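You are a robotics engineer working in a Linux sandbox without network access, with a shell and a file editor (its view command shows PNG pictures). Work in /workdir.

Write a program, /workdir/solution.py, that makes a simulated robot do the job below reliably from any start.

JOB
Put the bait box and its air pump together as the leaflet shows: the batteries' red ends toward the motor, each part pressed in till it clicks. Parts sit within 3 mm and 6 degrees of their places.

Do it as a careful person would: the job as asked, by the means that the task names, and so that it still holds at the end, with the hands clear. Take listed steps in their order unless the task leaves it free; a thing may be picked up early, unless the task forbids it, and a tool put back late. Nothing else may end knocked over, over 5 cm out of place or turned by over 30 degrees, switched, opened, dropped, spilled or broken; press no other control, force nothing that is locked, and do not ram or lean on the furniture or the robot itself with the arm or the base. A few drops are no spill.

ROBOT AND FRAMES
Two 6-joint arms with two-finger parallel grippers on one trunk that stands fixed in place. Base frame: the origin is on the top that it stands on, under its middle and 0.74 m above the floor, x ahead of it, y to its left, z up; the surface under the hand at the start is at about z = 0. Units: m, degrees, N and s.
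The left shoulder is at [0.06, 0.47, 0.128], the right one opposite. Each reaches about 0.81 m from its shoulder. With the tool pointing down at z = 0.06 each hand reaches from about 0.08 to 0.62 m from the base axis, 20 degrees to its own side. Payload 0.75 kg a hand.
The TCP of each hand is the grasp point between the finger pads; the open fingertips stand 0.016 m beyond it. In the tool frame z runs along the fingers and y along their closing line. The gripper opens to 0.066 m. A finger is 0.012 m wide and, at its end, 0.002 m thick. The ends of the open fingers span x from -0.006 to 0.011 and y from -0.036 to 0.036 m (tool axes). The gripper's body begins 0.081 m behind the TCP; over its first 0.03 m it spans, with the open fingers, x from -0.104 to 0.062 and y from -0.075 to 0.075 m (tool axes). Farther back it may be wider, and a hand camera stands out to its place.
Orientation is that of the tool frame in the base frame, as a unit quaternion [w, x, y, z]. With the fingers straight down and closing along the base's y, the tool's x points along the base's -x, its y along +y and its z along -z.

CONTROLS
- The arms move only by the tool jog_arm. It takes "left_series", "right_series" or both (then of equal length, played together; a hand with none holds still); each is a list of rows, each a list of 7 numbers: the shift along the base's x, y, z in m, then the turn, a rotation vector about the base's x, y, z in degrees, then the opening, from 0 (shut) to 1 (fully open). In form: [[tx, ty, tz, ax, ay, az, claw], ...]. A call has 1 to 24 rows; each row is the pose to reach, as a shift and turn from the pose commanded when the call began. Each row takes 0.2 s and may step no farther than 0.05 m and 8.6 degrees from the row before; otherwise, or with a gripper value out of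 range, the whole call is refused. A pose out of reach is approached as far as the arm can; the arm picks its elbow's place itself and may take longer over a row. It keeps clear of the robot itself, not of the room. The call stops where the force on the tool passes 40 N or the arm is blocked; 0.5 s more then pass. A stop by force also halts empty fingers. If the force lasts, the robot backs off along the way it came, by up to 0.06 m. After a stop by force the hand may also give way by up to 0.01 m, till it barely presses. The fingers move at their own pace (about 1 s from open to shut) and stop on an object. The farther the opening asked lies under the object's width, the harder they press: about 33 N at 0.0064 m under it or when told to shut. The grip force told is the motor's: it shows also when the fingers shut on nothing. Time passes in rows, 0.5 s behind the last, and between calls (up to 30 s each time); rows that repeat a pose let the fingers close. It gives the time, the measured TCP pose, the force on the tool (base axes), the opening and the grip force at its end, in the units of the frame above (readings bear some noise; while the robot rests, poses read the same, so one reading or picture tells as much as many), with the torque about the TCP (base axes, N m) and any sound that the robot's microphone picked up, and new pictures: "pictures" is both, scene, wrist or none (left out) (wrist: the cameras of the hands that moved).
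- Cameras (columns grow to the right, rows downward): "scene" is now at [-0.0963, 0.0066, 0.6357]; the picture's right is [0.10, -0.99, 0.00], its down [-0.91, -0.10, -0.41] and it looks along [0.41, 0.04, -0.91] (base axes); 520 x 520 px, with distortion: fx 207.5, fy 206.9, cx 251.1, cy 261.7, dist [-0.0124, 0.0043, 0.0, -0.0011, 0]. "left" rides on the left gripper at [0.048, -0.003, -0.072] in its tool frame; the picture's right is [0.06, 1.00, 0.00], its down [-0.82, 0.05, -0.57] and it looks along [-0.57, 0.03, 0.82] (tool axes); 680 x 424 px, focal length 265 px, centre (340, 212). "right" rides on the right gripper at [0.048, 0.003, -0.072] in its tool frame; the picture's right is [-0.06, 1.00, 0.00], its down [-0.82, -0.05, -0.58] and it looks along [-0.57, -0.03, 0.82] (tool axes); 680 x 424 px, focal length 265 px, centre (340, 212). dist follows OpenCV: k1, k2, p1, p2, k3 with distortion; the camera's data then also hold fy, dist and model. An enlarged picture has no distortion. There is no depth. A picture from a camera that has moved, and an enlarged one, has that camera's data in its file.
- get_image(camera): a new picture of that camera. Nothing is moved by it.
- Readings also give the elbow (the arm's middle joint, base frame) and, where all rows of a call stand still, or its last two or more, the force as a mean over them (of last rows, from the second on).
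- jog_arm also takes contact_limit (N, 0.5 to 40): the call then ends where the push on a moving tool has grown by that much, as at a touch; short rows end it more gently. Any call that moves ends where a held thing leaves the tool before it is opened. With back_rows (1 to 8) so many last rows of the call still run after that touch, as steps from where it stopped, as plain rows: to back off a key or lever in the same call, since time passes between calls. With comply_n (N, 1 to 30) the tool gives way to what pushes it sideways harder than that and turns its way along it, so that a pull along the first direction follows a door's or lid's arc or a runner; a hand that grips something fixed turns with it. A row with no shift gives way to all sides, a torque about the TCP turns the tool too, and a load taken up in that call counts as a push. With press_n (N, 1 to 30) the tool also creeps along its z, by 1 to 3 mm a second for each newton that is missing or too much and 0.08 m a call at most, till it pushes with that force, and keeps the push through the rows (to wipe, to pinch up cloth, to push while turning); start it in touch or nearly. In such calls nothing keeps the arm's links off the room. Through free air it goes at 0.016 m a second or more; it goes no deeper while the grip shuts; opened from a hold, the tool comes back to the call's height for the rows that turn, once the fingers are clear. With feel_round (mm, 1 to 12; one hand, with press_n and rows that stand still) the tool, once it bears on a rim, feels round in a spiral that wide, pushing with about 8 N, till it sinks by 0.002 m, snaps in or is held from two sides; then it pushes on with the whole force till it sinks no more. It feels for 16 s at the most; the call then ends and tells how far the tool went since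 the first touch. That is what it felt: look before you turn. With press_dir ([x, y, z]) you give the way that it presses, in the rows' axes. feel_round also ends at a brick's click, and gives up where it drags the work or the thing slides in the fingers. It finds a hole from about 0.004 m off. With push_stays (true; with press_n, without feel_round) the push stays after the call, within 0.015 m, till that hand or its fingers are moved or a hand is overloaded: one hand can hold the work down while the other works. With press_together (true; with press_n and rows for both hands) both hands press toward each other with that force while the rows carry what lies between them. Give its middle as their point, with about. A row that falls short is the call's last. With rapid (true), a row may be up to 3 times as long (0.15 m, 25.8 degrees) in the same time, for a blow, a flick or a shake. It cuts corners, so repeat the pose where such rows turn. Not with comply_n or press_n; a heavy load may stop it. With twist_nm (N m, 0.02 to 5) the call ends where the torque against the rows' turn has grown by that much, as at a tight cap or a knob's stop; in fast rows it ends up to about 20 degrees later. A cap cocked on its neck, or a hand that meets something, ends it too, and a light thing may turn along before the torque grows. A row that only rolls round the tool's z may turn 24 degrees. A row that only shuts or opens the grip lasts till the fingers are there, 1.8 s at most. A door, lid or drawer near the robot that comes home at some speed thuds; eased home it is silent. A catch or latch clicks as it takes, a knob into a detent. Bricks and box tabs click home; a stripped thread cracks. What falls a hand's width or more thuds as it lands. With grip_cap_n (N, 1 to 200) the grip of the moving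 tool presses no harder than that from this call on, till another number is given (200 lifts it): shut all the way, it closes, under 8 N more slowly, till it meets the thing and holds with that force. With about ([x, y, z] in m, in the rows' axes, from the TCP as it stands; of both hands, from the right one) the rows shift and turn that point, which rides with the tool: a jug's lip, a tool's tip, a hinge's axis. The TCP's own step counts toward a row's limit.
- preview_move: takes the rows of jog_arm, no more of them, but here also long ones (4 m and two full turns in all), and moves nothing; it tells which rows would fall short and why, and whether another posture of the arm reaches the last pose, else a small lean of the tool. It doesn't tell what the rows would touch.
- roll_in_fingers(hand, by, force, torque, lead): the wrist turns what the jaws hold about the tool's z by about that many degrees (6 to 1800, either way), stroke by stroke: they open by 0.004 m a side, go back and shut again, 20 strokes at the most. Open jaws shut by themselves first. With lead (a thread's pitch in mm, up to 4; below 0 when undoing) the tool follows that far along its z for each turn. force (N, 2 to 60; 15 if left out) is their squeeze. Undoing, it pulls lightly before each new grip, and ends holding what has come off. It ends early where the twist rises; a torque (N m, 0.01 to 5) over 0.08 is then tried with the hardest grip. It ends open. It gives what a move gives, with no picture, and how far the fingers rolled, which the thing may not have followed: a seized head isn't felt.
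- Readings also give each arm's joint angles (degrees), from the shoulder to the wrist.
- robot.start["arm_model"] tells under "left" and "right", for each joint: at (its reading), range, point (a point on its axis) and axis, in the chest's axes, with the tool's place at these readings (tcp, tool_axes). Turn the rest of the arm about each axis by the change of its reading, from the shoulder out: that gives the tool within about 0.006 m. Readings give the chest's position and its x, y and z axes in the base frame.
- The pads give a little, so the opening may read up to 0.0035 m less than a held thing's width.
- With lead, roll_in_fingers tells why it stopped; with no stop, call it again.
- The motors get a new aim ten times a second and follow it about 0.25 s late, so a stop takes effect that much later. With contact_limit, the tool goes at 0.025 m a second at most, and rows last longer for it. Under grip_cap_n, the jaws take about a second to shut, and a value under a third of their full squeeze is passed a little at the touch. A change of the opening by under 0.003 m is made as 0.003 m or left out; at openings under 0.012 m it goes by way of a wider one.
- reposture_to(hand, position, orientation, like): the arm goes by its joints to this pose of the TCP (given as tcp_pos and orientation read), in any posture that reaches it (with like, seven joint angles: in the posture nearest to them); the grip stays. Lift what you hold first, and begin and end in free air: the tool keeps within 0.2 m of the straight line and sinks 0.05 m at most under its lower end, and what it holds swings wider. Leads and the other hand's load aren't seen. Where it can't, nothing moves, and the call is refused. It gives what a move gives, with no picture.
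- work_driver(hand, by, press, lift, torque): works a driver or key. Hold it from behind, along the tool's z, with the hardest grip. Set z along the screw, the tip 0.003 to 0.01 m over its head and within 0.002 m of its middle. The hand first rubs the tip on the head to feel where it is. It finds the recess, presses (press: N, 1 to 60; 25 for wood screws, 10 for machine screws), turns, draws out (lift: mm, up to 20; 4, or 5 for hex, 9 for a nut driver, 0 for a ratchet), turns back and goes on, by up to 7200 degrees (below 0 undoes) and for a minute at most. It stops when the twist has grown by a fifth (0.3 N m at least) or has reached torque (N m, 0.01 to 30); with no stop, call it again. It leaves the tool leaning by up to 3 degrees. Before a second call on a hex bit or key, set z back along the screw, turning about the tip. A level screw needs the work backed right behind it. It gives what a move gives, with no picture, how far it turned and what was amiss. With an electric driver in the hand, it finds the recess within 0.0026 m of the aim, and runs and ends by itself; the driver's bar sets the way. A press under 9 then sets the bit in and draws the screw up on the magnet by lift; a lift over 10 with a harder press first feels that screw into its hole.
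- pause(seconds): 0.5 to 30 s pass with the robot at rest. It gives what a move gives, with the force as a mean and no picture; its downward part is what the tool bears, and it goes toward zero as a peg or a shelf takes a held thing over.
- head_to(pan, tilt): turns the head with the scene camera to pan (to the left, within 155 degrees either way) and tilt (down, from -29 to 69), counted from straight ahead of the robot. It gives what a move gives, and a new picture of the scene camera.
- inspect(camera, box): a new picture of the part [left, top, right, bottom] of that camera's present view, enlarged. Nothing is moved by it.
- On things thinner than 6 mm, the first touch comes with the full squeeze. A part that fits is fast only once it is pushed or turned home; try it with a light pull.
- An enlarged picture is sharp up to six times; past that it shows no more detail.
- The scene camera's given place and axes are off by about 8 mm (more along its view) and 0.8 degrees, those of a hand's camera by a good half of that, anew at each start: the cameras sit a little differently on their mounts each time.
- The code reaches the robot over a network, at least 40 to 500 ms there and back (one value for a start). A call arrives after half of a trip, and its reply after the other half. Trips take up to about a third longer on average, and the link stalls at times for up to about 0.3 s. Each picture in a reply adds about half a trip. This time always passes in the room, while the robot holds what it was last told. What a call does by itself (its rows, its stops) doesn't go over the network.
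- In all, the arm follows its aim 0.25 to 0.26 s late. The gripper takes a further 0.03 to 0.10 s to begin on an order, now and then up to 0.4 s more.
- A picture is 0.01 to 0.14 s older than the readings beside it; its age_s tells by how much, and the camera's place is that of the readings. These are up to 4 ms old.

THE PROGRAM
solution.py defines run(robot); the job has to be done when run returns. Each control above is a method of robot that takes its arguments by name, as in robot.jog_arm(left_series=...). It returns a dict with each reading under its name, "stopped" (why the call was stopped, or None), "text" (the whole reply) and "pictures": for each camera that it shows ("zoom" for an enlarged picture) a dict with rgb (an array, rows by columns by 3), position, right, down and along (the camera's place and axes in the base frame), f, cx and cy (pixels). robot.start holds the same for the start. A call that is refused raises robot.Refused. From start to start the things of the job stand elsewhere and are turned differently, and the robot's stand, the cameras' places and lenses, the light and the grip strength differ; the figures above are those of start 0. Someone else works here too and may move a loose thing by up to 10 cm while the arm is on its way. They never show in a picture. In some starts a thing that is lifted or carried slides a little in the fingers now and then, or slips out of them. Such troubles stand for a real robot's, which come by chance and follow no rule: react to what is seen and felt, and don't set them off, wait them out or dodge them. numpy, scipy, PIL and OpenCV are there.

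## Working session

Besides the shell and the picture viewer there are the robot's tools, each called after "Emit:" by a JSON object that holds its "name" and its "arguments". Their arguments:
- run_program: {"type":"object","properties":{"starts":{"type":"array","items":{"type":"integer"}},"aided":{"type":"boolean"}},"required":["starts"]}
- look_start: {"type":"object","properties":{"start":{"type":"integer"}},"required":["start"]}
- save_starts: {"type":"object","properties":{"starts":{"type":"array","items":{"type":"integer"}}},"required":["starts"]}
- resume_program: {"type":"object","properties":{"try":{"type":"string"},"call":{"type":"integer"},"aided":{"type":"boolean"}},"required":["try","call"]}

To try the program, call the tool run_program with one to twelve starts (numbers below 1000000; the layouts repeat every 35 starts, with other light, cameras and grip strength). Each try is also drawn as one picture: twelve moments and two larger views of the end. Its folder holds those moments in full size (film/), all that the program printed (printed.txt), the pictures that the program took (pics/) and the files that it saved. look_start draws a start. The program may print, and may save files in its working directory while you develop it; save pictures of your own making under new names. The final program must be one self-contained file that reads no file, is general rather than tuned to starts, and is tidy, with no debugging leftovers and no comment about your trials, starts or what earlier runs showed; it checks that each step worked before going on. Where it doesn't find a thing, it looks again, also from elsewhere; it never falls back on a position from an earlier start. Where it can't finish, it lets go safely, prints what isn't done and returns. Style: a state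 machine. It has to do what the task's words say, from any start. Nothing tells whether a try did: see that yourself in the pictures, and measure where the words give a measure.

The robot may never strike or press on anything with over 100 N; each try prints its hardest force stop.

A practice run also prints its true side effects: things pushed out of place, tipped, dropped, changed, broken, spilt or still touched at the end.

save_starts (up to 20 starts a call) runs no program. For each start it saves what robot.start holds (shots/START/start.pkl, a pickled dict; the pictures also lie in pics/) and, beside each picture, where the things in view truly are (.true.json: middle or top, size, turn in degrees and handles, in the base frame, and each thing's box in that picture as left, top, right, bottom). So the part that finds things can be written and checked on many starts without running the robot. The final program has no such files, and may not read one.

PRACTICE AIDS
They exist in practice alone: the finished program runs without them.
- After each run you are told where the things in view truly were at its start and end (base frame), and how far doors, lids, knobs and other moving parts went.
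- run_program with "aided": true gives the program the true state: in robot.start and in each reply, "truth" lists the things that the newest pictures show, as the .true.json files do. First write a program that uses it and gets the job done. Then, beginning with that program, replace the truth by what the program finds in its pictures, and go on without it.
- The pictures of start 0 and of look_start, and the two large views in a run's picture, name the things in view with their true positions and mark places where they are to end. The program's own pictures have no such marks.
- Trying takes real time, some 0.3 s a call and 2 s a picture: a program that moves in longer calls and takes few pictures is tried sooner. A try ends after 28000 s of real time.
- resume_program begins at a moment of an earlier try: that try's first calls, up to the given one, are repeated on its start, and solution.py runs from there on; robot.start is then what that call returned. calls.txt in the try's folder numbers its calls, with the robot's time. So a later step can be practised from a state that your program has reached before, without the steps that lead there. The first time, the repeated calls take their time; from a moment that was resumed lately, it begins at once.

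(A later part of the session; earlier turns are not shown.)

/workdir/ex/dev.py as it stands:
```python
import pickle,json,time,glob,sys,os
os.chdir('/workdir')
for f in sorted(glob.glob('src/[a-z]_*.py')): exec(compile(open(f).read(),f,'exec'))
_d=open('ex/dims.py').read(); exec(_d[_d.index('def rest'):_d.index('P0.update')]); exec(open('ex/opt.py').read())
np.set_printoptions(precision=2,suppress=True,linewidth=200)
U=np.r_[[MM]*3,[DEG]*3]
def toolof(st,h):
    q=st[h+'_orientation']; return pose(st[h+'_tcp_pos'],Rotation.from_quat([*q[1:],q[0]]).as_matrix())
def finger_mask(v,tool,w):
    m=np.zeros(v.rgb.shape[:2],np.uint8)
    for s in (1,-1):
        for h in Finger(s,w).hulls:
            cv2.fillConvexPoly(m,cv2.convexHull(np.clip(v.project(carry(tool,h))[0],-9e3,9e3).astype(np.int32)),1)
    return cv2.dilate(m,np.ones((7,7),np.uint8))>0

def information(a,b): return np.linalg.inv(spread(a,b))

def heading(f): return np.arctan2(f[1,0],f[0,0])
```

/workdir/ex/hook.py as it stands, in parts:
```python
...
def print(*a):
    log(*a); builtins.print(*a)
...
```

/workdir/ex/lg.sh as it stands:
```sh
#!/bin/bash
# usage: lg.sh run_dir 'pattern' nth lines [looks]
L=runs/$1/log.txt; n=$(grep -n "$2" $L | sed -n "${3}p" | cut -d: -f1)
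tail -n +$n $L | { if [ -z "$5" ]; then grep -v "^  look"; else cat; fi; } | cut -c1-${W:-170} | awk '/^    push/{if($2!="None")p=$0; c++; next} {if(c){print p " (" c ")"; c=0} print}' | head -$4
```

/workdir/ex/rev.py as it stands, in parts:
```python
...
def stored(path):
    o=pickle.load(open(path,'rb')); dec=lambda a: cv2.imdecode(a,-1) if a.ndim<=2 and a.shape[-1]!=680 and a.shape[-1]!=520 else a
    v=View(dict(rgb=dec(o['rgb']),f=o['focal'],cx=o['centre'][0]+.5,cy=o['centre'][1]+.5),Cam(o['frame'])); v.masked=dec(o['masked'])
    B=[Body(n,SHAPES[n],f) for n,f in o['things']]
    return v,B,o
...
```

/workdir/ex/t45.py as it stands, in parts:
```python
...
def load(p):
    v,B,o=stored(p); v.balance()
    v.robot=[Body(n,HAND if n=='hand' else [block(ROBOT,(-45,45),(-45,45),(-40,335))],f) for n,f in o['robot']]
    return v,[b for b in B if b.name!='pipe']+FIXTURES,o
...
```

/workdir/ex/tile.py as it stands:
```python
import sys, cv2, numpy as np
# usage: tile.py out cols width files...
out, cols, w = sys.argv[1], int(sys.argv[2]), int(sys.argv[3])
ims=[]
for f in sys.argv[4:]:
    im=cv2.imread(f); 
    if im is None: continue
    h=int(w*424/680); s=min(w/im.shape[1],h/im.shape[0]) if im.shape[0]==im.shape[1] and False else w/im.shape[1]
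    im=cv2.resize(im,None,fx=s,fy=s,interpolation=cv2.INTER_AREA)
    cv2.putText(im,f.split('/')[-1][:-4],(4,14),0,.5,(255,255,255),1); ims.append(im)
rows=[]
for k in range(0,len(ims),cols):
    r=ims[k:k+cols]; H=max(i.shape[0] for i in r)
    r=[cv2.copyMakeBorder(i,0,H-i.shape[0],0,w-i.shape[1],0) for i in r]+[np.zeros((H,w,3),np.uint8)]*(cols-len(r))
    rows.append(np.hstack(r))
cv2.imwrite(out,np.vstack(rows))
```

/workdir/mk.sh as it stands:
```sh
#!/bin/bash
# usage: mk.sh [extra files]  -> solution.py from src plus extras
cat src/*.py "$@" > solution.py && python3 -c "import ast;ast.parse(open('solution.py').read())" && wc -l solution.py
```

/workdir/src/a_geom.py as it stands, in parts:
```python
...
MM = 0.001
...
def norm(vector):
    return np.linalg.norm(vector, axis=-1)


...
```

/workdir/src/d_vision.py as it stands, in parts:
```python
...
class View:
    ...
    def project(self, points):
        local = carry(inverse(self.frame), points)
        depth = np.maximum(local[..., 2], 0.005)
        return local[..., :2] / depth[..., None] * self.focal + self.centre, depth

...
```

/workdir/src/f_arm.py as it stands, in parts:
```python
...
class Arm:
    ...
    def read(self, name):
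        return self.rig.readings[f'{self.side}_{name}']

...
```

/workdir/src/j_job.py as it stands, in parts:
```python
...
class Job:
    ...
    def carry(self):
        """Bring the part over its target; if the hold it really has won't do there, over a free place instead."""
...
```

Emit:
{"name": "run_program", "arguments": {"starts": [35,37,39,41,42,44,46,48], "aided": true}}

```text
start 35: the program ran to its end; ended at 635 s after 549 calls; force stops 0; side effects: none; picture: runs/021_start35/film.png
truly, at the start (base frame, m): bait box middle [0.191, 0.009, 0.043], turned -178.0 degrees; bait box lid middle [0.264, 0.24, 0.019], turned -22.0 degrees; air pump middle [0.132, -0.223, 0.02], turned 55.0 degrees; battery middle [0.365, 0.028, 0.013], turned 72.0 degrees; battery middle [0.313, -0.292, 0.013], turned 130.0 degrees; battery cover middle [0.503, 0.295, 0.017], turned -48.0 degrees; air pipe middle [0.464, -0.286, 0.077], turned -91.0 degrees; hatch plug middle [0.448, -0.051, 0.015], turned 121.0 degrees; parts stand middle [0.43, -0.235, 0.025], turned -91.0 degrees
truly, at the end (base frame, m): bait box middle [0.19, 0.006, 0.043], turned -178.0 degrees; bait box lid middle [0.19, 0.006, 0.097], turned 2.0 degrees; air pump middle [0.189, 0.044, 0.12], turned 2.0 degrees; battery cover middle [0.167, 0.043, 0.119], turned 2.0 degrees; air pipe middle [0.25, 0.013, 0.094], turned 0.0 degrees; hatch plug middle [0.139, -0.022, 0.1], turned -176.0 degrees; parts stand middle [0.429, -0.236, 0.025], turned -91.0 degrees
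All parts are clicked in.
| lid(l4) !dropped on purpose! recover search | lid(l4) | pump(r25) set_down | pump(l17) press | battery(r1) | battery(l2) | cover(l1) | pipe(r6) !dropped on purpose! recover search | pipe(r58) press | plug(r44) finish calls 549

start 37: the program ran to its end; ended at 875 s after 680 calls; force stops 0; side effects: none; picture: runs/021_start37/film.png
truly, at the start (base frame, m): bait box middle [0.255, 0.043, 0.043], turned -123.0 degrees; bait box lid middle [0.276, 0.313, 0.019], turned 39.0 degrees; air pump middle [0.189, -0.204, 0.02], turned -88.0 degrees; battery middle [0.462, -0.261, 0.013], turned -22.0 degrees; battery middle [0.42, -0.035, 0.013], turned 109.0 degrees; battery cover middle [0.479, 0.332, 0.017], turned 2.0 degrees; air pipe middle [0.361, -0.23, 0.077], turned -92.0 degrees; hatch plug middle [0.467, 0.22, 0.015], turned -70.0 degrees; parts stand middle [0.328, -0.178, 0.025], turned -92.0 degrees; bait box leaflet middle [0.645, 0.032, 0.133], turned -88.0 degrees
truly, at the end (base frame, m): bait box middle [0.255, 0.039, 0.043], turned -124.0 degrees; bait box lid middle [0.255, 0.039, 0.097], turned -124.0 degrees; air pump middle [0.286, 0.017, 0.12], turned -124.0 degrees; battery cover middle [0.299, 0.036, 0.119], turned 56.0 degrees; air pipe middle [0.226, -0.012, 0.094], turned -128.0 degrees; hatch plug middle [0.262, 0.096, 0.1], turned -134.0 degrees; parts stand middle [0.328, -0.178, 0.025], turned -92.0 degrees
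All parts are clicked in.
| lid(l0) refit- refit- search | lid(l0) catch6 catch5 | pump(r18) !dropped on purpose! recover search | pump(r19) press | battery(r7) !the right arm would fall short! recover | battery(r2) set_down refit- | battery(l3) search | battery(r3) | cover(l2) | pipe(r1) !dropped on purpose! recover search | pipe(r31) set_down | pipe(r16) press press | plug(l50) finish calls 680

start 39: the program ran to its end; ended at 759 s after 719 calls; force stops 0; side effects: none; picture: runs/021_start39/film.png
truly, at the start (base frame, m): bait box middle [0.32, 0.063, 0.043], turned 24.0 degrees; bait box lid middle [0.245, 0.298, 0.019], turned -97.0 degrees; air pump middle [0.218, -0.19, 0.02], turned -35.0 degrees; battery middle [0.227, -0.341, 0.013], turned 131.0 degrees; battery middle [0.372, -0.098, 0.013], turned -106.0 degrees; battery cover middle [0.464, 0.266, 0.017], turned -169.0 degrees; air pipe middle [0.436, -0.302, 0.077], turned -93.0 degrees; hatch plug middle [0.598, 0.268, 0.015], turned -170.0 degrees; parts stand middle [0.403, -0.251, 0.025], turned -93.0 degrees; bait box leaflet middle [0.579, -0.015, 0.133], turned -90.0 degrees
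truly, at the end (base frame, m): bait box middle [0.196, 0.027, 0.043], turned 70.0 degrees; bait box lid middle [0.196, 0.027, 0.097], turned -110.0 degrees; air pump middle [0.231, 0.014, 0.12], turned -109.0 degrees; battery middle [0.227, -0.341, 0.013], turned 131.0 degrees; battery middle [0.372, -0.098, 0.013], turned -106.0 degrees; battery cover middle [0.464, 0.266, 0.017], turned -169.0 degrees; air pipe middle [0.436, -0.302, 0.077], turned -93.0 degrees; hatch plug middle [0.598, 0.268, 0.015], turned -170.0 degrees; parts stand middle [0.403, -0.251, 0.025], turned -93.0 degrees
Not clicked in: pump, battery, battery, cover, pipe, plug. Last trouble: the pump did not click in.
| box(l1) refit- set_down refit- | lid(l1) !dropped on purpose! recover search | lid(l1) | pump(r25) set_down | pump(r18) | pump(r1) refit+ press press | pump(r3) press press | pump(l5) press press | pump(l4) press press | pump(r7) finish calls 719

start 41: the program ran to its end; ended at 958 s after 816 calls; force stops 0; side effects: none; picture: runs/021_start41/film.png
truly, at the start (base frame, m): bait box middle [0.337, 0.016, 0.043], turned 85.0 degrees; bait box lid middle [0.221, 0.273, 0.019], turned 147.0 degrees; air pump middle [0.239, -0.216, 0.02], turned -170.0 degrees; battery middle [0.152, -0.109, 0.013], turned -89.0 degrees; battery middle [0.499, 0.144, 0.013], turned -4.0 degrees; battery cover middle [0.442, 0.437, 0.017], turned 144.0 degrees; air pipe middle [0.466, -0.261, 0.077], turned -69.0 degrees; hatch plug middle [0.419, 0.248, 0.015], turned 85.0 degrees; parts stand middle [0.414, -0.227, 0.025], turned -69.0 degrees; bait box leaflet middle [0.649, 0.04, 0.133], turned -90.0 degrees
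truly, at the end (base frame, m): bait box middle [0.334, 0.018, 0.043], turned 85.0 degrees; bait box lid middle [0.334, 0.018, 0.097], turned -95.0 degrees; air pump middle [0.372, 0.015, 0.12], turned -95.0 degrees; battery cover middle [0.374, 0.037, 0.119], turned -95.0 degrees; air pipe middle [0.333, -0.042, 0.094], turned -96.0 degrees; hatch plug middle [0.313, 0.072, 0.1], turned -100.0 degrees; parts stand middle [0.415, -0.227, 0.025], turned -68.0 degrees
All parts are clicked in.
| lid(l2) !the left arm stopped in row 5 (left hand): the held thing left the too! recover search | lid(l3) | pump(r22) set_down | pump(r2) press | battery(l5) !the left arm stopped in row 5 (left hand): the held thing left the too! recover search | battery(l4) | battery(r2) | cover(l5) !dropped on purpose! recover search | cover(l5) refit- | pipe(r7) !dropped on purpose! recover search | pipe(r21) set_down | pipe(r16) catch10 press press | pipe(r6) | plug(l30) refit- refit- search | plug(l0) finish calls 816

start 42: the program ran to its end; ended at 829 s after 744 calls; force stops 0; side effects: none; picture: runs/021_start42/film.png
truly, at the start (base frame, m): bait box middle [0.293, -0.008, 0.043], turned -88.0 degrees; bait box lid middle [0.278, 0.303, 0.019], turned 94.0 degrees; air pump middle [0.172, -0.208, 0.02], turned 23.0 degrees; battery middle [0.164, -0.015, 0.013], turned -55.0 degrees; battery middle [0.466, 0.051, 0.013], turned 44.0 degrees; battery cover middle [0.459, 0.198, 0.017], turned -175.0 degrees; air pipe middle [0.407, -0.238, 0.077], turned -62.0 degrees; hatch plug middle [0.492, -0.029, 0.015], turned 76.0 degrees; parts stand middle [0.353, -0.211, 0.025], turned -62.0 degrees; bait box leaflet middle [0.65, 0.039, 0.133],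 turned -92.0 degrees
truly, at the end (base frame, m): bait box middle [0.291, -0.002, 0.043], turned -87.0 degrees; bait box lid middle [0.291, -0.002, 0.097], turned -87.0 degrees; air pump middle [0.329, 0.0, 0.12], turned -87.0 degrees; battery cover middle [0.328, 0.022, 0.119], turned -87.0 degrees; air pipe middle [0.299, -0.063, 0.094], turned -87.0 degrees; hatch plug middle [0.263, 0.048, 0.1], turned 109.0 degrees; parts stand middle [0.354, -0.21, 0.025], turned -61.0 degrees
All parts are clicked in.
| lid(l2) catch5 | pump(r21) set_down | pump(r3) press | battery(l9) | battery(l18) set_down refit+ | battery(l5) | cover(l5) !dropped on purpose! recover search | cover(l2) | pipe(r3) !dropped on purpose! recover search | pipe(r82) set_down | pipe(l58) press press | pipe(r2) | plug(r48) finish calls 744

start 44: the program ran to its end; ended at 892 s after 825 calls; force stops 0; side effects: none; picture: runs/021_start44/film.png
truly, at the start (base frame, m): bait box middle [0.214, 0.046, 0.043], turned 163.0 degrees; bait box lid middle [0.569, 0.378, 0.019], turned 8.0 degrees; air pump middle [0.219, -0.122, 0.02], turned -163.0 degrees; battery middle [0.285, -0.405, 0.013], turned 4.0 degrees; battery middle [0.455, -0.084, 0.013], turned -52.0 degrees; battery cover middle [0.43, 0.052, 0.017], turned 77.0 degrees; air pipe middle [0.415, -0.288, 0.077], turned -108.0 degrees; hatch plug middle [0.324, 0.187, 0.015], turned 175.0 degrees; parts stand middle [0.396, -0.229, 0.025], turned -108.0 degrees; bait box leaflet middle [0.649, 0.04, 0.133], turned -90.0 degrees
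truly, at the end (base frame, m): bait box middle [0.214, 0.048, 0.043], turned 163.0 degrees; bait box lid middle [0.214, 0.048, 0.097], turned 163.0 degrees; air pump middle [0.203, 0.011, 0.12], turned 163.0 degrees; battery cover middle [0.224, 0.005, 0.119], turned 163.0 degrees; air pipe middle [0.154, 0.061, 0.094], turned 164.0 degrees; hatch plug middle [0.271, 0.057, 0.1], turned -171.0 degrees; parts stand middle [0.397, -0.229, 0.025], turned -107.0 degrees
All parts are clicked in.
| lid(l1) | pump(r24) !dropped on purpose! recover search | pump(l21) set_down | pump(l0) press | battery(r0) | battery(r0) | cover(l2) catch18 | pipe(r4) !dropped on purpose! recover search | pipe(r75) set_down | pipe(r32) set_down | pipe(l19) refit- catch57 refit- catch55 refit- catch57 refit- catch58 refit- catch58 refit- catch58 refit- catch58 !the pipe caught on an edge! recover set_down | pipe(l16) press | plug(l20) finish calls 825

start 46: the program ran to its end; ended at 703 s after 559 calls; force stops 0; side effects: none; picture: runs/021_start46/film.png
truly, at the start (base frame, m): bait box middle [0.203, 0.109, 0.043], turned -18.0 degrees; bait box lid middle [0.477, 0.459, 0.019], turned 153.0 degrees; air pump middle [0.174, -0.336, 0.02], turned 141.0 degrees; battery middle [0.134, -0.063, 0.013], turned -78.0 degrees; battery middle [0.315, -0.082, 0.013], turned -157.0 degrees; battery cover middle [0.421, 0.174, 0.017], turned 41.0 degrees; air pipe middle [0.393, -0.296, 0.077], turned -112.0 degrees; hatch plug middle [0.357, 0.286, 0.015], turned -122.0 degrees; parts stand middle [0.379, -0.236, 0.025], turned -112.0 degrees
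truly, at the end (base frame, m): bait box middle [0.204, 0.108, 0.043], turned -19.0 degrees; bait box lid middle [0.204, 0.108, 0.097], turned -19.0 degrees; air pump middle [0.216, 0.144, 0.12], turned -18.0 degrees; battery cover middle [0.195, 0.151, 0.119], turned 162.0 degrees; air pipe middle [0.266, 0.093, 0.094], turned -14.0 degrees; hatch plug middle [0.146, 0.1, 0.1], turned -20.0 degrees; parts stand middle [0.379, -0.238, 0.025], turned -112.0 degrees
All parts are clicked in.
| lid(l0) !dropped on purpose! recover search | lid(l1) | pump(r18) set_down | pump(l14) | battery(l0) | battery(r0) set_down | battery(l1) | cover(l0) | pipe(r11) refit- !dropped on purpose! recover search | pipe(r83) set_down | pipe(l58) press | plug(l10) finish calls 559

start 48: the program ran to its end; ended at 1023 s after 826 calls; force stops 2, the hardest at 46 N; side effects: none; picture: runs/021_start48/film.png
truly, at the start (base frame, m): bait box middle [0.193, 0.001, 0.043], turned 0.0 degrees; bait box lid middle [0.254, 0.228, 0.019], turned 74.0 degrees; air pump middle [0.152, -0.161, 0.02], turned -21.0 degrees; battery middle [0.257, -0.288, 0.013], turned -48.0 degrees; battery middle [0.338, 0.029, 0.013], turned 175.0 degrees; battery cover middle [0.445, -0.017, 0.017], turned 141.0 degrees; air pipe middle [0.455, -0.206, 0.077], turned -79.0 degrees; hatch plug middle [0.425, 0.12, 0.015], turned 111.0 degrees; parts stand middle [0.411, -0.163, 0.025], turned -79.0 degrees; bait box leaflet middle [0.649, 0.04, 0.133], turned -90.0 degrees
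truly, at the end (base frame, m): bait box middle [0.173, 0.015, 0.043], turned 76.0 degrees; bait box lid middle [0.173, 0.015, 0.097], turned -104.0 degrees; air pump middle [0.21, 0.006, 0.12], turned -104.0 degrees; battery cover middle [0.215, 0.027, 0.119], turned 75.0 degrees; air pipe middle [0.162, -0.045, 0.094], turned -104.0 degrees; hatch plug middle [0.161, 0.072, 0.1], turned 62.0 degrees; parts stand middle [0.413, -0.162, 0.025], turned -78.0 degrees
All parts are clicked in.
| lid(l1) refit- refit- search | box(l1) refit+ set_down refit+ !the left hand met something! recover !the left arm stopped in row 1 (left hand): the force on the tool passe! recover set_down refit- refit- refit- refit- search | box(l1) refit+ refit- set_down refit+ | lid(l0) | pump(r24) set_down | pump(r18) search | battery(l1) | battery(r1) catch22 | cover(l7) | pipe(r3) refit- !dropped on purpose! recover search | pipe(r39) refit- set_down | pipe(l80) set_down | pipe(l58) press press !the left arm stopped in row 1 (left hand): the force on the tool passe! recover | pipe(r5) refit+ catch8 | plug(l30) !dropped on purpose! recover search | plug(l40) finish calls 826
```

```bash
cd /workdir && W=200 ex/lg.sh 021_start39 '== INSERT pump' 1 70 1
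```

```text
== INSERT pump right call 170 t 220 
  settle 2 [ 2.3  4.3 43.9 -1.1  1.8 -1. ] -> [-0.8 -0.3 -1.3 -0.1  0.3  0.3]
  look 56 right: lid 0.96/163 d0.7,0.3 x1; pump 0.96/427 d0.3,0.1 x0
  look 57 scene: box 0.85/181 d3.6,0.0 x0; lid 0.99/708 d0.6,0.1 x0; pump 0.93/746 d3.5,0.3 x9; batt 1.00/88 d0.0,0.0 x0
  misfit [ 0.4 -0.3 15.5] [-0.3 -0.1  0.2] in hand [ 0.1  0.4 -0.5 -0.1  0.5  0.1] w 0.0412
  settle 2 [-0.2 -0.2  7.4  0.   0.3  0.2] -> [ 0.4  0.2 -0.6 -0.1 -0.4  0.1]
    push 6 [ 0.4 -1.2  0.3  0.3  0.1  0.2] [0.4, -1.6, 9.7] 0.0412 (8)
  look 58 right: lid 0.96/310 d0.9,0.3 x0; pump 0.75/327 d0.7,2.7 x1
  misfit [ 0.1 -0.4  1.7] [2.2 0.6 0.5] in hand [-0.1  2.2 -1.6 -2.7  0.3 -0. ] w 0.0412
== INSERT pump right call 185 t 233 
== PUSH pump right call 185 t 233 
    push 17.3 [-0.7  0.   1.1  0.6 -0.2  0.3] [-1.3, -3.7, 22.0] 0.0412 (9)
  call 195 t243 {} stopped: None {'heard': 'snap'} F [-0.5, -2.2, 23.1] w 0.0412
    push 19.7 [-0.9  0.   0.8  0.3 -0.3  0.2] [-0.5, -2.2, 23.1] 0.0412 (2)
== CHECK pump right call 199 t 247 
  look 59 right: lid 0.92/548 d0.5,0.3 x1; AGAIN; pump 0.75/552 d0.2,0.7 x0
  look 60 scene: box 0.85/181 d3.4,0.1 x1; lid 1.00/806 d0.3,0.1 x0; AGAIN; NO-pump 0.95/830 d1.9,2.7 x31; batt 0.94/216 d1.7,0.1 x0
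  checked False True [ 0.6 -2.9  0.9] [ 5.   0.7 -0.7]
  TRUTH bait box [194  22  43] y75 t0; bait box lid [194  22  97] y-105 t0; air pump [230  12 120] y-105 t0; battery [ 227 -341   13] y131 t0; battery [372 -98  13] y-106 t0; battery cover [464 266  1
== CHOOSE pump right call 201 t 247 
== TAKE pump right call 201 t 247 
  hold 1 from [237  12  94]/[   4   -4 -106] to [236  13  92]/[   0    0 -105] seat
  look 61 right: lid 0.91/576 d2.2,0.4 x3; NO-pump 0.84/806 d0.5,2.8 x30; cove 1.00/384 d1.3,0.2 x1; plug 0.81/52 d0.3,0.0 x0; batt 0.97/224 d0.6,0.1 x1
  refit pump True [-0.7  0.  -0.9  0.3  4.2  0.9]
  look 62 right: pump 0.87/806 d0.3,0.1 x0
  look 63 right: lid 0.99/598 d1.4,0.2 x2; pump 0.83/730 d0.5,0.3 x1; cove 1.00/384 d0.4,0.0 x0; batt 0.95/208 d0.2,0.0 x0
  settle 1 [-0.7 -0.5 15.1 -0.5 -0.1 -0.3] -> [-1.4 -0.3  0.   0.4  0.2  0.1]
  settle 2 [-1.6 -0.3 20.   0.4  0.2  0.1] -> [ 0.7 -0.1 -0.5 -0.1 -0.2  0. ]
== INSERT pump right call 213 t 264 
  settle 3 [-0.8 -2.4 -0.1 -1.1 -0.2  0.2] -> [ 0.7  0.7 -0.2  0.  -0.2 -0.2]
  look 64 right: AGAIN; lid 0.97/473 d6.7,1.1 x7; pump 0.84/550 d1.4,0.8 x0; cove 1.00/184 d2.9,0.3 x5; batt 0.94/196 d4.7,1.1 x21
  look 65 scene: box 0.70/140 d1.4,0.2 x4; AGAIN; NO-lid 0.97/795 d6.0,0.4 x207; pump 0.96/468 d4.0,0.6 x2
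  misfit [-1.9  1.7  5.4] [ 0.8 -0.5 -0.1] in hand [ 0.3 -0.  -2.9 -0.1  0.9  0.4] w 0.0392
  settle 5 [ 2.2  1.3 -2.7 -0.7 -0.6 -0.1] -> [ 0.  -0.2  1.7  0.  -0.2  0. ]
    push 6 [-0.  -0.2 -0.4  0.1  0.  -0. ] [2.0, 5.9, 1.8] 0.0392 (8)
  look 66 right: lid 0.98/468 d1.0,0.6 x2; pump 0.89/570 d0.7,0.6 x0; cove 1.00/176 d4.1,0.5 x10; batt 0.96/196 d2.6,0.3 x5
  misfit [-0.1  0.7  0.4] [-0.  -0.2  0.2] in hand [ 0.5  0.1 -2.8 -0.4  1.5  0.3] w 0.0392
== INSERT pump right call 232 t 279 
== PUSH pump right call 232 t 279 
    push 34 [-0.7  0.9 -2.5  0.4 -0.   0.1] [1.6, 6.4, 23.7] 0.0392 (15)
  look 67 right: lid 0.98/437 d2.6,0.4 x10; pump 0.88/572 d0.6,0.6 x0; cove 1.00/168 d0.5,0.0 x0; batt 0.88/184 d0.5,0.0 x0
  misfit [-0.2  0.1 -0.9] [0.2 0.4 0.2] in hand [ 0.4  0.1 -3.  -1.   1.3  0.3] w 0.0392
== CHECK pump right call 251 t 297 
  look 68 right: lid 0.99/600 d2.2,0.2 x3; pump 0.83/765 d0.9,0.3 x0; cove 1.00/384 d1.2,0.1 x1; batt 0.96/204 d0.5,0.1 x0
  look 69 scene: box 0.94/146 d3.3,0.2 x4; lid 1.00/809 d0.2,0.1 x0; pump 0.93/703 d2.9,0.2 x1; batt 1.00/147 d0.3,0.0 x0
  checked False False [0.1 0.3 0.2] [0.6 0.1 0.2]
  TRUTH bait box [191  22  43] y75 t0; bait box lid [191  22  97] y-105 t0; air pump [227  12 120] y-105 t0; battery [ 227 -341   13] y131 t0; battery [372 -98  13] y-106 t0; battery cover [464 266  1
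== PRESS pump right call 253 t 297 
  look 70 right: lid 0.97/571 d0.8,0.4 x1; pump 0.89/788 d0.5,0.2 x1; batt 0.76/152 d0.8,0.1 x1
  settle 1 [-1.   1.2 29.  -2.6  1.9  0.6] -> [ 0.5 -0.3 -0.5 -0.2 -0.  -0.2]
  settle 3 [ 0.5 -0.3 13.5 -0.2 -0.  -0.2] -> [ 0.4  0.3  0.1 -0.2 -0.1  0. ]
    push 34 [-0.5  0.5  1.1  0.4  0.1  0.1] [3.9, 13.1, 33.3] 0.0 (19)
== CHECK pump right call 283 t 330 
  look 71 right: lid 0.95/605 d1.4,0.3 x1; pump 0.89/812 d0.4,0.2 x0; batt 0.84/168 d0.6,0.1 x0
  look 72 scene: box 1.00/155 d2.9,0.1 x0; lid 1.00/676 d0.2,0.1 x0; pump 0.94/503 d1.0,0.2 x0
  checked False False [0.2 0.5 0.2] [0.5 0.4 0.4]
  TRUTH bait box [191  23  43] y75 t0; bait box lid [191  23  97] y-105 t0; air pump [228  13 120] y-105 t0; battery [ 227 -341   13] y131 t0; battery [372 -98  13] y-106 t0; battery cover [464 266  1
== PRESS pump right call 285 t 330 
  look 73 right: lid 0.96/576 d0.5,0.1 x1; pump 0.91/821 d0.9,0.2 x3; batt 0.84/168 d0.6,0.1 x1
  settle 1 [ 0.3 -0.1 30.5  0.1 -0.3  0.1] -> [-0.4 -0.   1.8  0.   0.  -0.1]
  settle 1 [-0.4 -0.  15.8  0.   0.  -0.1] -> [-0.4  0.4 -0.2  0.   0.  -0.2]
    push 34 [ 0.3  0.4  0.7  0.4  0.  -0.1] [2.3, 6.2, 30.1] 0.0 (19)
== CHECK pump right call 312 t 357 
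  look 74 right: lid 0.95/586 d0.9,0.2 x1; pump 0.88/781 d0.2,0.3 x0; batt 0.84/168 d0.6,0.1 x0
  look 75 scene: box 1.00/157 d2.8,0.1 x0; lid 1.00/667 d0.1,0.1 x0; pump 0.96/468 d0.8,0.3 x1
  checked False False [0.1 0.6 0.3] [0.4 0.3 0.4]
  TRUTH bait box [191  24  43] y75 t0; bait box lid [191  24  97] y-105 t0; air pump [228  14 120] y-105 t0; battery [ 227 -341   13] y131 t0; battery [372 -98  13] y-106 t0; battery cover [464 266  1
== CHOOSE pump right call 314 t 357 
== TAKE pump right call 314 t 357 
  hold 3 from [234  14  92]/[   0    0 -105] to [234  14  92]/[   0    0 -105] seat
```

```bash
cd /workdir && R=runs/021_start39; python3 ex/tile.py v/a.png 2 680 $R/o056.jpg $R/o058.jpg $R/o059.jpg $R/o060.jpg $R/o061.jpg $R/o062.jpg
```

```text
(no output)
```

View /workdir/v/a.png

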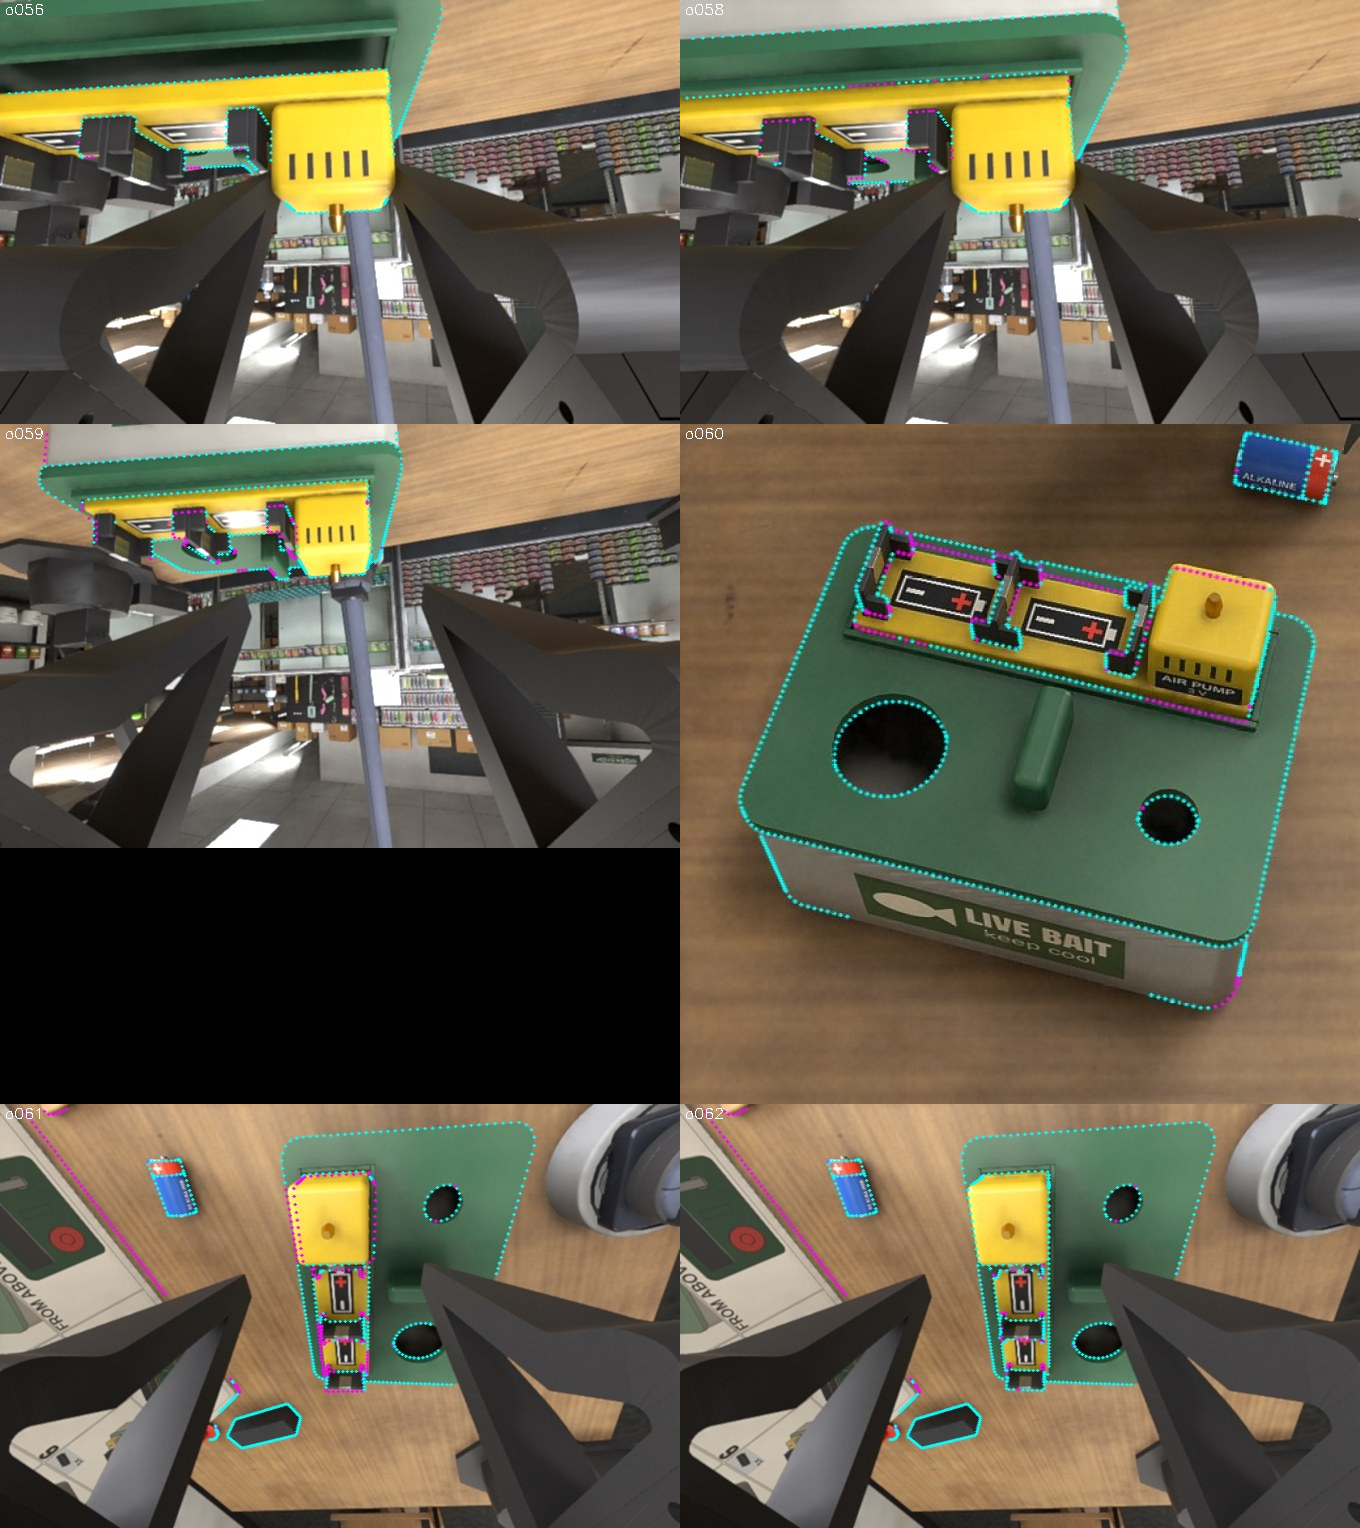

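```bash
cd /workdir && ./mk.sh && cat > ex/t54.py <<'EOF'
exec(open('/workdir/ex/rev.py').read())
out=[]
for path in sys.argv[2:]:
    v,B,o=stored(path); lid=next(b for b in B if b.name=='lid'); k=4
    im=cv2.resize(v.rgb,None,fx=k,fy=k,interpolation=cv2.INTER_CUBIC); allp=[]
    xi,yi,t,h=eval(sys.argv[1])
    for (x,y,z),col in (((xi,yi,14+h),(255,0,0)),((xi+t,yi+t,14+h),(255,255,0)),((xi+t,yi+t,14),(255,0,255))):
        c=np.array([(x,y),(-x,y),(-x,-y),(x,-y),(x,y)])
        P=np.vstack([a+(b-a)*np.linspace(0,1,int(norm(b-a)/6))[:,None] for a,b in zip(c,c[1:])])
        p=v.project(carry(lid.frame,np.c_[P+(0,38),0*P[:,0]+z]*MM))[0]; allp.append(p)
        for q in p: cv2.circle(im,tuple(np.rint(((q+.5)*k-.5)*8).astype(int)),10,col,-1,cv2.LINE_AA,3)
    p=np.vstack(allp)*k; a=np.maximum(p.min(0)-40,0).astype(int); b=(p.max(0)+40).astype(int)
    c=im[a[1]:b[1],a[0]:b[0]]; c=c if c.shape[1]>c.shape[0] else np.rot90(c); c=cv2.resize(c,(1400,int(c.shape[0]*1400/c.shape[1]))); out.append(c)
cv2.imwrite('/workdir/v/a.png',np.vstack(out)[...,::-1])
EOF
R=runs/021_start39; python3 ex/t54.py "83,21,2,4" $R/o056.pkl $R/o059.pkl $R/o060.pkl
```

```text
2010 solution.py
```

View /workdir/v/a.png

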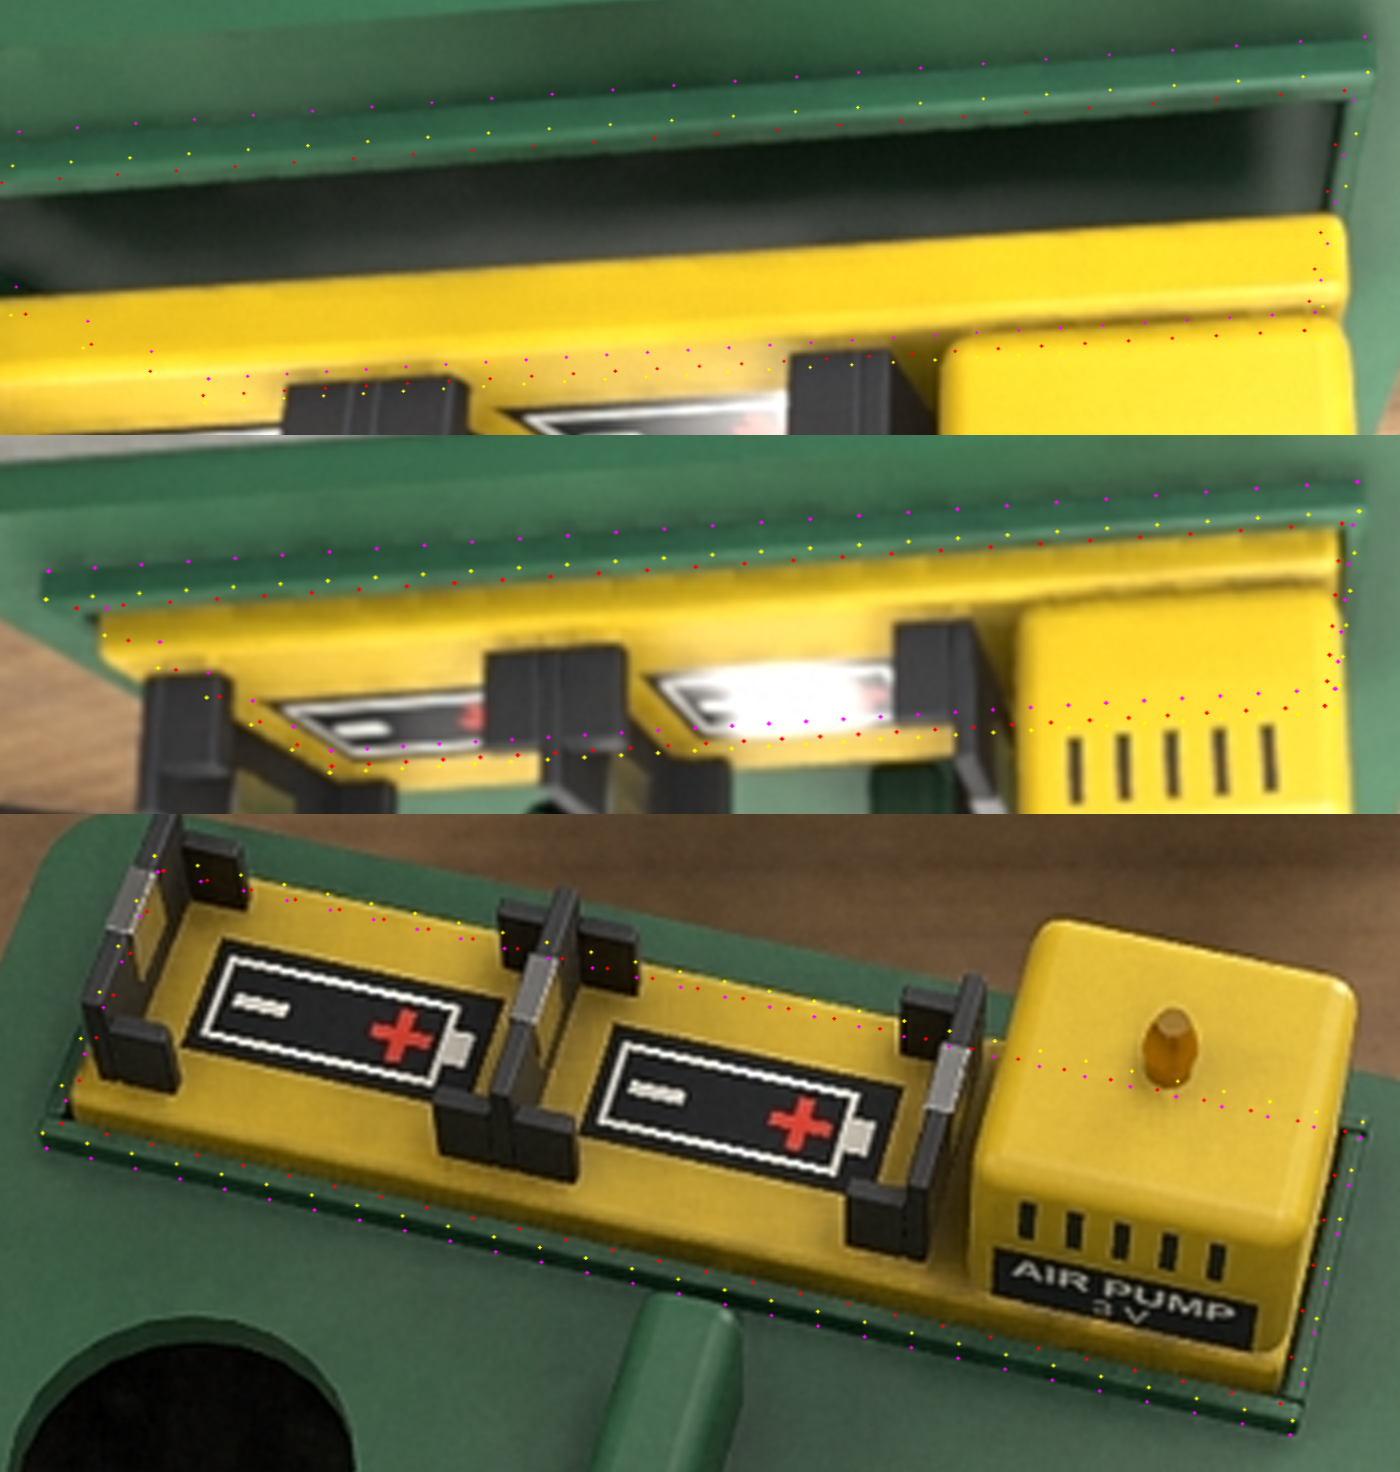

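```bash
cd /workdir && W=210 ex/lg.sh 021_start48 '== TAKE lid' 1 95 1
```

```text
== TAKE lid left call 26 t 43 
  hold 1 from [254 224   0]/[ 0  0 74] to [194  -4  78]/[   0    0 -179] seat
  look 21 left: NO-lid 0.00/0 d0.0,0.0 x0
  refit lid False [0. 0. 0. 0. 0. 0.]
  look 22 left: 
  look 23 scene: NO-lid 0.00/2 d0.6,0.0 x0; plug 1.00/106 d0.7,0.0 x0
  refit lid False [0. 0. 0. 0. 0. 0.]
  look 24 scene: 
== CHOOSE lid left call 32 t 58 
== SEARCH lid left call 32 t 58 
  locate lid False 1.8s
  look 25 left: 
  look 26 scene: box 0.98/784 d1.2,0.1 x1; pump 0.91/712 d1.3,0.1 x0; cove 1.00/384 d0.1,0.0 x0; plug 1.00/228 d0.4,0.0 x0; batt 1.00/84 d0.3,0.0 x0; pipe 0.96/344 d1.3,0.2 x1
  look 27 scene: plug 1.00/128 d0.8,0.0 x0
  look 28 scene: box 0.96/284 d0.5,0.1 x0; pump 0.91/716 d1.6,0.0 x0; batt 0.81/152 d0.4,0.1 x0; pipe 0.97/348 d1.7,0.1 x0
  locate lid [322 261   0]/[ 0  0 74] 0.5s
  look 29 scene: lid 0.94/831 d0.3,0.2 x0
  locate lid [322 261   0]/[ 0  0 74] 2.6s
  look 30 scene: 
  TRUTH bait box [193   1  43] y0 t0; bait box lid [322 264  19] y74 t0; air pump [ 152 -161   20] y-21 t90; battery [ 257 -288   13] y-48 t0; battery [338  29  13] y175 t0; battery cover [445 -17  17] y141 t0;
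== CHOOSE lid left call 39 t 70 
== TAKE box left call 39 t 70 
  hold 1 from [194  -4   0]/[0 0 1] to [175  25   0]/[ 0  0 75] table
  look 31 left: box 0.76/128 d2.9,0.4 x2; lid 1.00/60 d1.6,0.1 x1; pump 0.94/136 d1.0,0.2 x0
  look 32 left: box 0.81/85 d1.1,0.1 x1; lid 1.00/72 d0.6,0.0 x0; pump 0.96/100 d0.5,0.0 x0
  settle 1 [ 0.5 -0.1 16.7  0.1 -0.  -0.2] -> [-0.2 -0.3 -0.2 -0.2 -0.2  0.4]
  settle 4 [-0.3 -0.3 19.8 -0.2 -0.2  0.4] -> [-0.3 -0.6 -0.   0.1 -0.1 -0.3]
  look 33 left: lid 1.00/68 d0.4,0.0 x0
  refit box True [ -2.9  -0.4   5.9   0.  -24.9   0.2]
  look 34 left: box 0.70/60 d1.4,2.0 x0
== CARRY box left call 54 t 96 
== SET_DOWN box left call 56 t 101 
  look 35 left: NO-box 0.20/6 d1.1,9.6 x2
  refit box True [-1.1  0.7 -0.8 24.2 -4.4 -1.1]
  look 36 left: box 0.97/354 d0.8,0.7 x0
  TROUBLE the left hand met something
== RECOVER box left call 58 t 104 
  call 59 t105 {} stopped: stopped in row 1 (left hand): the force on the tool passed its limit at 46 N (the readings are from after the stop); the commanded pose is now the measured one {'stops so far': '1, th
  TROUBLE the left arm stopped in row 1 (left hand): the force on the tool passed its limit at 46 N (the readings are from after the stop); the commanded pose is now the measured one
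== RECOVER box left call 59 t 105 
  call 60 t106 {} stopped: None {'stops so far': '1, the hardest at 46 N'} F [-1.0, 3.5, 7.0] w 0.0078
== CARRY box left call 60 t 106 
  call 62 t111 {} stopped: None {'stops so far': '1, the hardest at 46 N'} F [2.2, -1.7, 2.5] w 0.0078
== SET_DOWN box left call 62 t 111 
  look 37 left: NO-box 0.09/3 d1.6,1.4 x4
  refit box False [0. 0. 0. 0. 0. 0.]
  look 38 left: 
  look 39 scene: NO-box 0.29/217 d4.6,9.6 x8; lid 0.97/224 d0.4,0.0 x0; NO-cove 0.14/6 d0.5,0.0 x0; NO-batt 0.00/0 d0.0,0.0 x0
  refit box False [0. 0. 0. 0. 0. 0.]
  look 40 scene: 
  call 65 t114 {} stopped: None {'stops so far': '1, the hardest at 46 N'} F [9.4, -10.5, -4.1] w 0.0075
    push 0.0 [-2.1  0.5 54.  -0.   0.3 -0.3] [9.4, -10.5, -4.1] 0.0075 (1)
  call 66 t115 {} stopped: None {'stops so far': '1, the hardest at 46 N'} F [5.1, -5.2, 1.0] w 0.0075
    push 0 [-2.5 -0.1 51.2 -0.6  0.1 -0.5] [5.1, -5.2, 1.0] 0.0075 (1)
  call 67 t116 {} stopped: None {'stops so far': '1, the hardest at 46 N'} F [1.2, -1.8, 4.8] w 0.0075
    push 0 [-2.5 -0.9 50.9 -1.  -0.1 -0.7] [1.2, -1.8, 4.8] 0.0075 (1)
  call 68 t117 {} stopped: None {'stops so far': '1, the hardest at 46 N'} F [-1.3, 0.8, 4.9] w 0.0075
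    push 2.5 [-2.4 -0.5 49.8 -1.2 -0.3 -1. ] [-1.3, 0.8, 4.9] 0.0075 (1)
  call 69 t118 {} stopped: None {'stops so far': '1, the hardest at 46 N'} F [0.4, -1.2, 7.5] w 0.0075
    push 4.0 [-2.  -0.6 48.1 -1.8 -0.3 -1.3] [0.4, -1.2, 7.5] 0.0075 (1)
  call 70 t119 {} stopped: None {'stops so far': '1, the hardest at 46 N'} F [2.2, -3.2, 7.5] w 0.0078
    push 4.5 [-1.5 -1.1 45.5 -2.  -0.8 -1.7] [2.2, -3.2, 7.5] 0.0078 (1)
  call 71 t120 {} stopped: None {'stops so far': '1, the hardest at 46 N'} F [-1.7, 2.8, 8.4] w 0.0078
    push 3.5 [-1.6 -1.2 44.3 -2.1 -0.7 -1.5] [-1.7, 2.8, 8.4] 0.0078 (1)
  call 72 t121 {} stopped: None {'stops so far': '1, the hardest at 46 N'} F [-0.9, 0.7, 8.9] w 0.0081
    push 4.7 [-1.4 -1.  43.5 -2.1 -0.6 -1.5] [-0.9, 0.7, 8.9] 0.0081 (1)
  call 73 t122 {} stopped: None {'stops so far': '1, the hardest at 46 N'} F [0.2, -0.5, 9.4] w 0.0081
    push 6 [-1.5 -2.2 42.2 -2.3 -0.8 -1.7] [0.2, -0.5, 9.4] 0.0081 (1)
  call 74 t123 {} stopped: None {'stops so far': '1, the hardest at 46 N'} F [-4.0, 3.3, 11.4] w 0.0081
    push 6 [-1.3 -2.  41.8 -2.4 -0.7 -1.8] [-4.0, 3.3, 11.4] 0.0081 (1)
  call 75 t124 {} stopped: None {'stops so far': '1, the hardest at 46 N'} F [-2.3, 3.8, 4.3] w 0.0081
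    push 6 [-1.3 -2.  41.8 -2.4 -0.7 -1.8] [-4.0, 3.3, 11.4] 0.0081 (1)
  call 76 t125 {} stopped: None {'stops so far': '1, the hardest at 46 N'} F [0.9, 0.0, 3.3] w 0.02
  call 77 t126 {} stopped: None {'stops so far': '1, the hardest at 46 N'} F [-9.0, 7.8, 0.1] w 0.02
  call 78 t128 {} stopped: None {'stops so far': '1, the hardest at 46 N'} F [-2.9, 3.5, 0.7] w 0.0661
  look 41 left: NO-box 0.27/60 d10.6,1.4 x20; NO-pump 0.00/0 d0.1,0.0 x0
  refit box False [0. 0. 0. 0. 0. 0.]
  look 42 left: 
  look 43 scene: NO-box 0.26/208 d7.7,1.5 x8; lid 0.97/236 d0.5,0.1 x0; NO-batt 0.00/0 d0.0,0.0 x0
  refit box False [0. 0. 0. 0. 0. 0.]
  look 44 scene: 
  TRUTH bait box [219  54  55] y-4 t8; bait box lid [322 264  19] y74 t0; air pump [ 152 -161   20] y-21 t90; battery [ 257 -288   13] y-48 t0; battery [338  21  13] y175 t34; battery cover [445 -17  17] y141 t
== CHOOSE box left call 80 t 128 
  look 45 scene: pump 0.95/694 d0.5,0.1 x1; batt 0.86/75 d0.5,0.1 x0
  look 46 scene: cove 0.98/369 d0.3,0.0 x0; NO-batt 0.00/0 d0.0,0.0 x0
  look 47 scene: lid 1.00/54 d0.1,0.0 x0; cove 0.98/339 d0.4,0.0 x0; plug 1.00/77 d1.4,0.1 x0; NO-batt 0.00/0 d0.0,0.0 x0
== SEARCH box left call 83 t 128 
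  locate box False 1.2s
  look 48 left: 
  locate battery False 0.1s
  look 49 left: 
  call 85 t138 {} stopped: None {'stops so far': '1, the hardest at 46 N'} F [9.8, -3.6, 3.7] w 0.0661
  call 86 t141 {} stopped: None {'stops so far': '1, the hardest at 46 N'} F [7.1, -1.5, 6.3] w 0.0661
  look 50 scene: lid 0.99/548 d0.5,0.0 x0; pump 0.90/708 d1.3,0.0 x0; cove 0.98/376 d0.3,0.0 x0; plug 1.00/228 d0.4,0.0 x0; pipe 0.98/352 d0.9,0.1 x0
  look 51 scene: lid 0.98/888 d0.5,0.1 x0; plug 1.00/136 d0.7,0.0 x0
```

```bash
cd /workdir && R=runs/021_start48; python3 ex/tile.py v/a.png 2 680 $R/o032.jpg $R/o033.jpg $R/o034.jpg $R/o035.jpg $R/o036.jpg $R/o039.jpg; python3 - <<'EOF'
import pickle,numpy as np
from scipy.spatial.transform import Rotation as R
for n in (32,33,34,35,36,37,39):
    o=pickle.load(open(f'/workdir/runs/021_start48/o{n:03d}.pkl','rb'))
    f=dict(o['things'])['box']; t=[t for t in o['truth'] if t['name']=='bait box']
    print(n,((f[:3,3]+f[:3,2]*.043)*1000).round(),np.degrees(R.from_matrix(f[:3,:3]).as_rotvec()).round(),[(np.round(np.array(x['centre'])*1000),x['yaw'],x['tilt']) for x in t], (o['tools']['left'][0][:3,3]*1000).round())
EOF
```

```text
32 [193.  -4.  43.] [-0. -0.  1.] [(array([193.,   1.,  43.]), 0.0, 0)] [190.  62. 115.]
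33 [193.  -3.  79.] [1. 0. 1.] [(array([192.,   0.,  78.]), 0.0, 1)] [189.  61. 118.]
34 [172.  -4.  81.] [  1. -25.   1.] [(array([192.,   0.,  78.]), 0.0, 1)] [189.  61. 118.]
35 [176.  27. 108.] [ 1. -3. 76.] [(array([181.,  49.,  96.]), 75.0, 22)] [120.  72. 133.]
36 [172.  11. 103.] [ 18. -23.  74.] [(array([181.,  49.,  96.]), 75.0, 22)] [120.  72. 133.]
37 [170.  53. 102.] [ 0.  1. -1.] [(array([220.,  56.,  67.]), 0.0, 1)] [226. 119. 107.]
39 [170.  53. 102.] [ 0.  1. -1.] [(array([220.,  56.,  67.]), 0.0, 1)] [226. 119. 107.]
```

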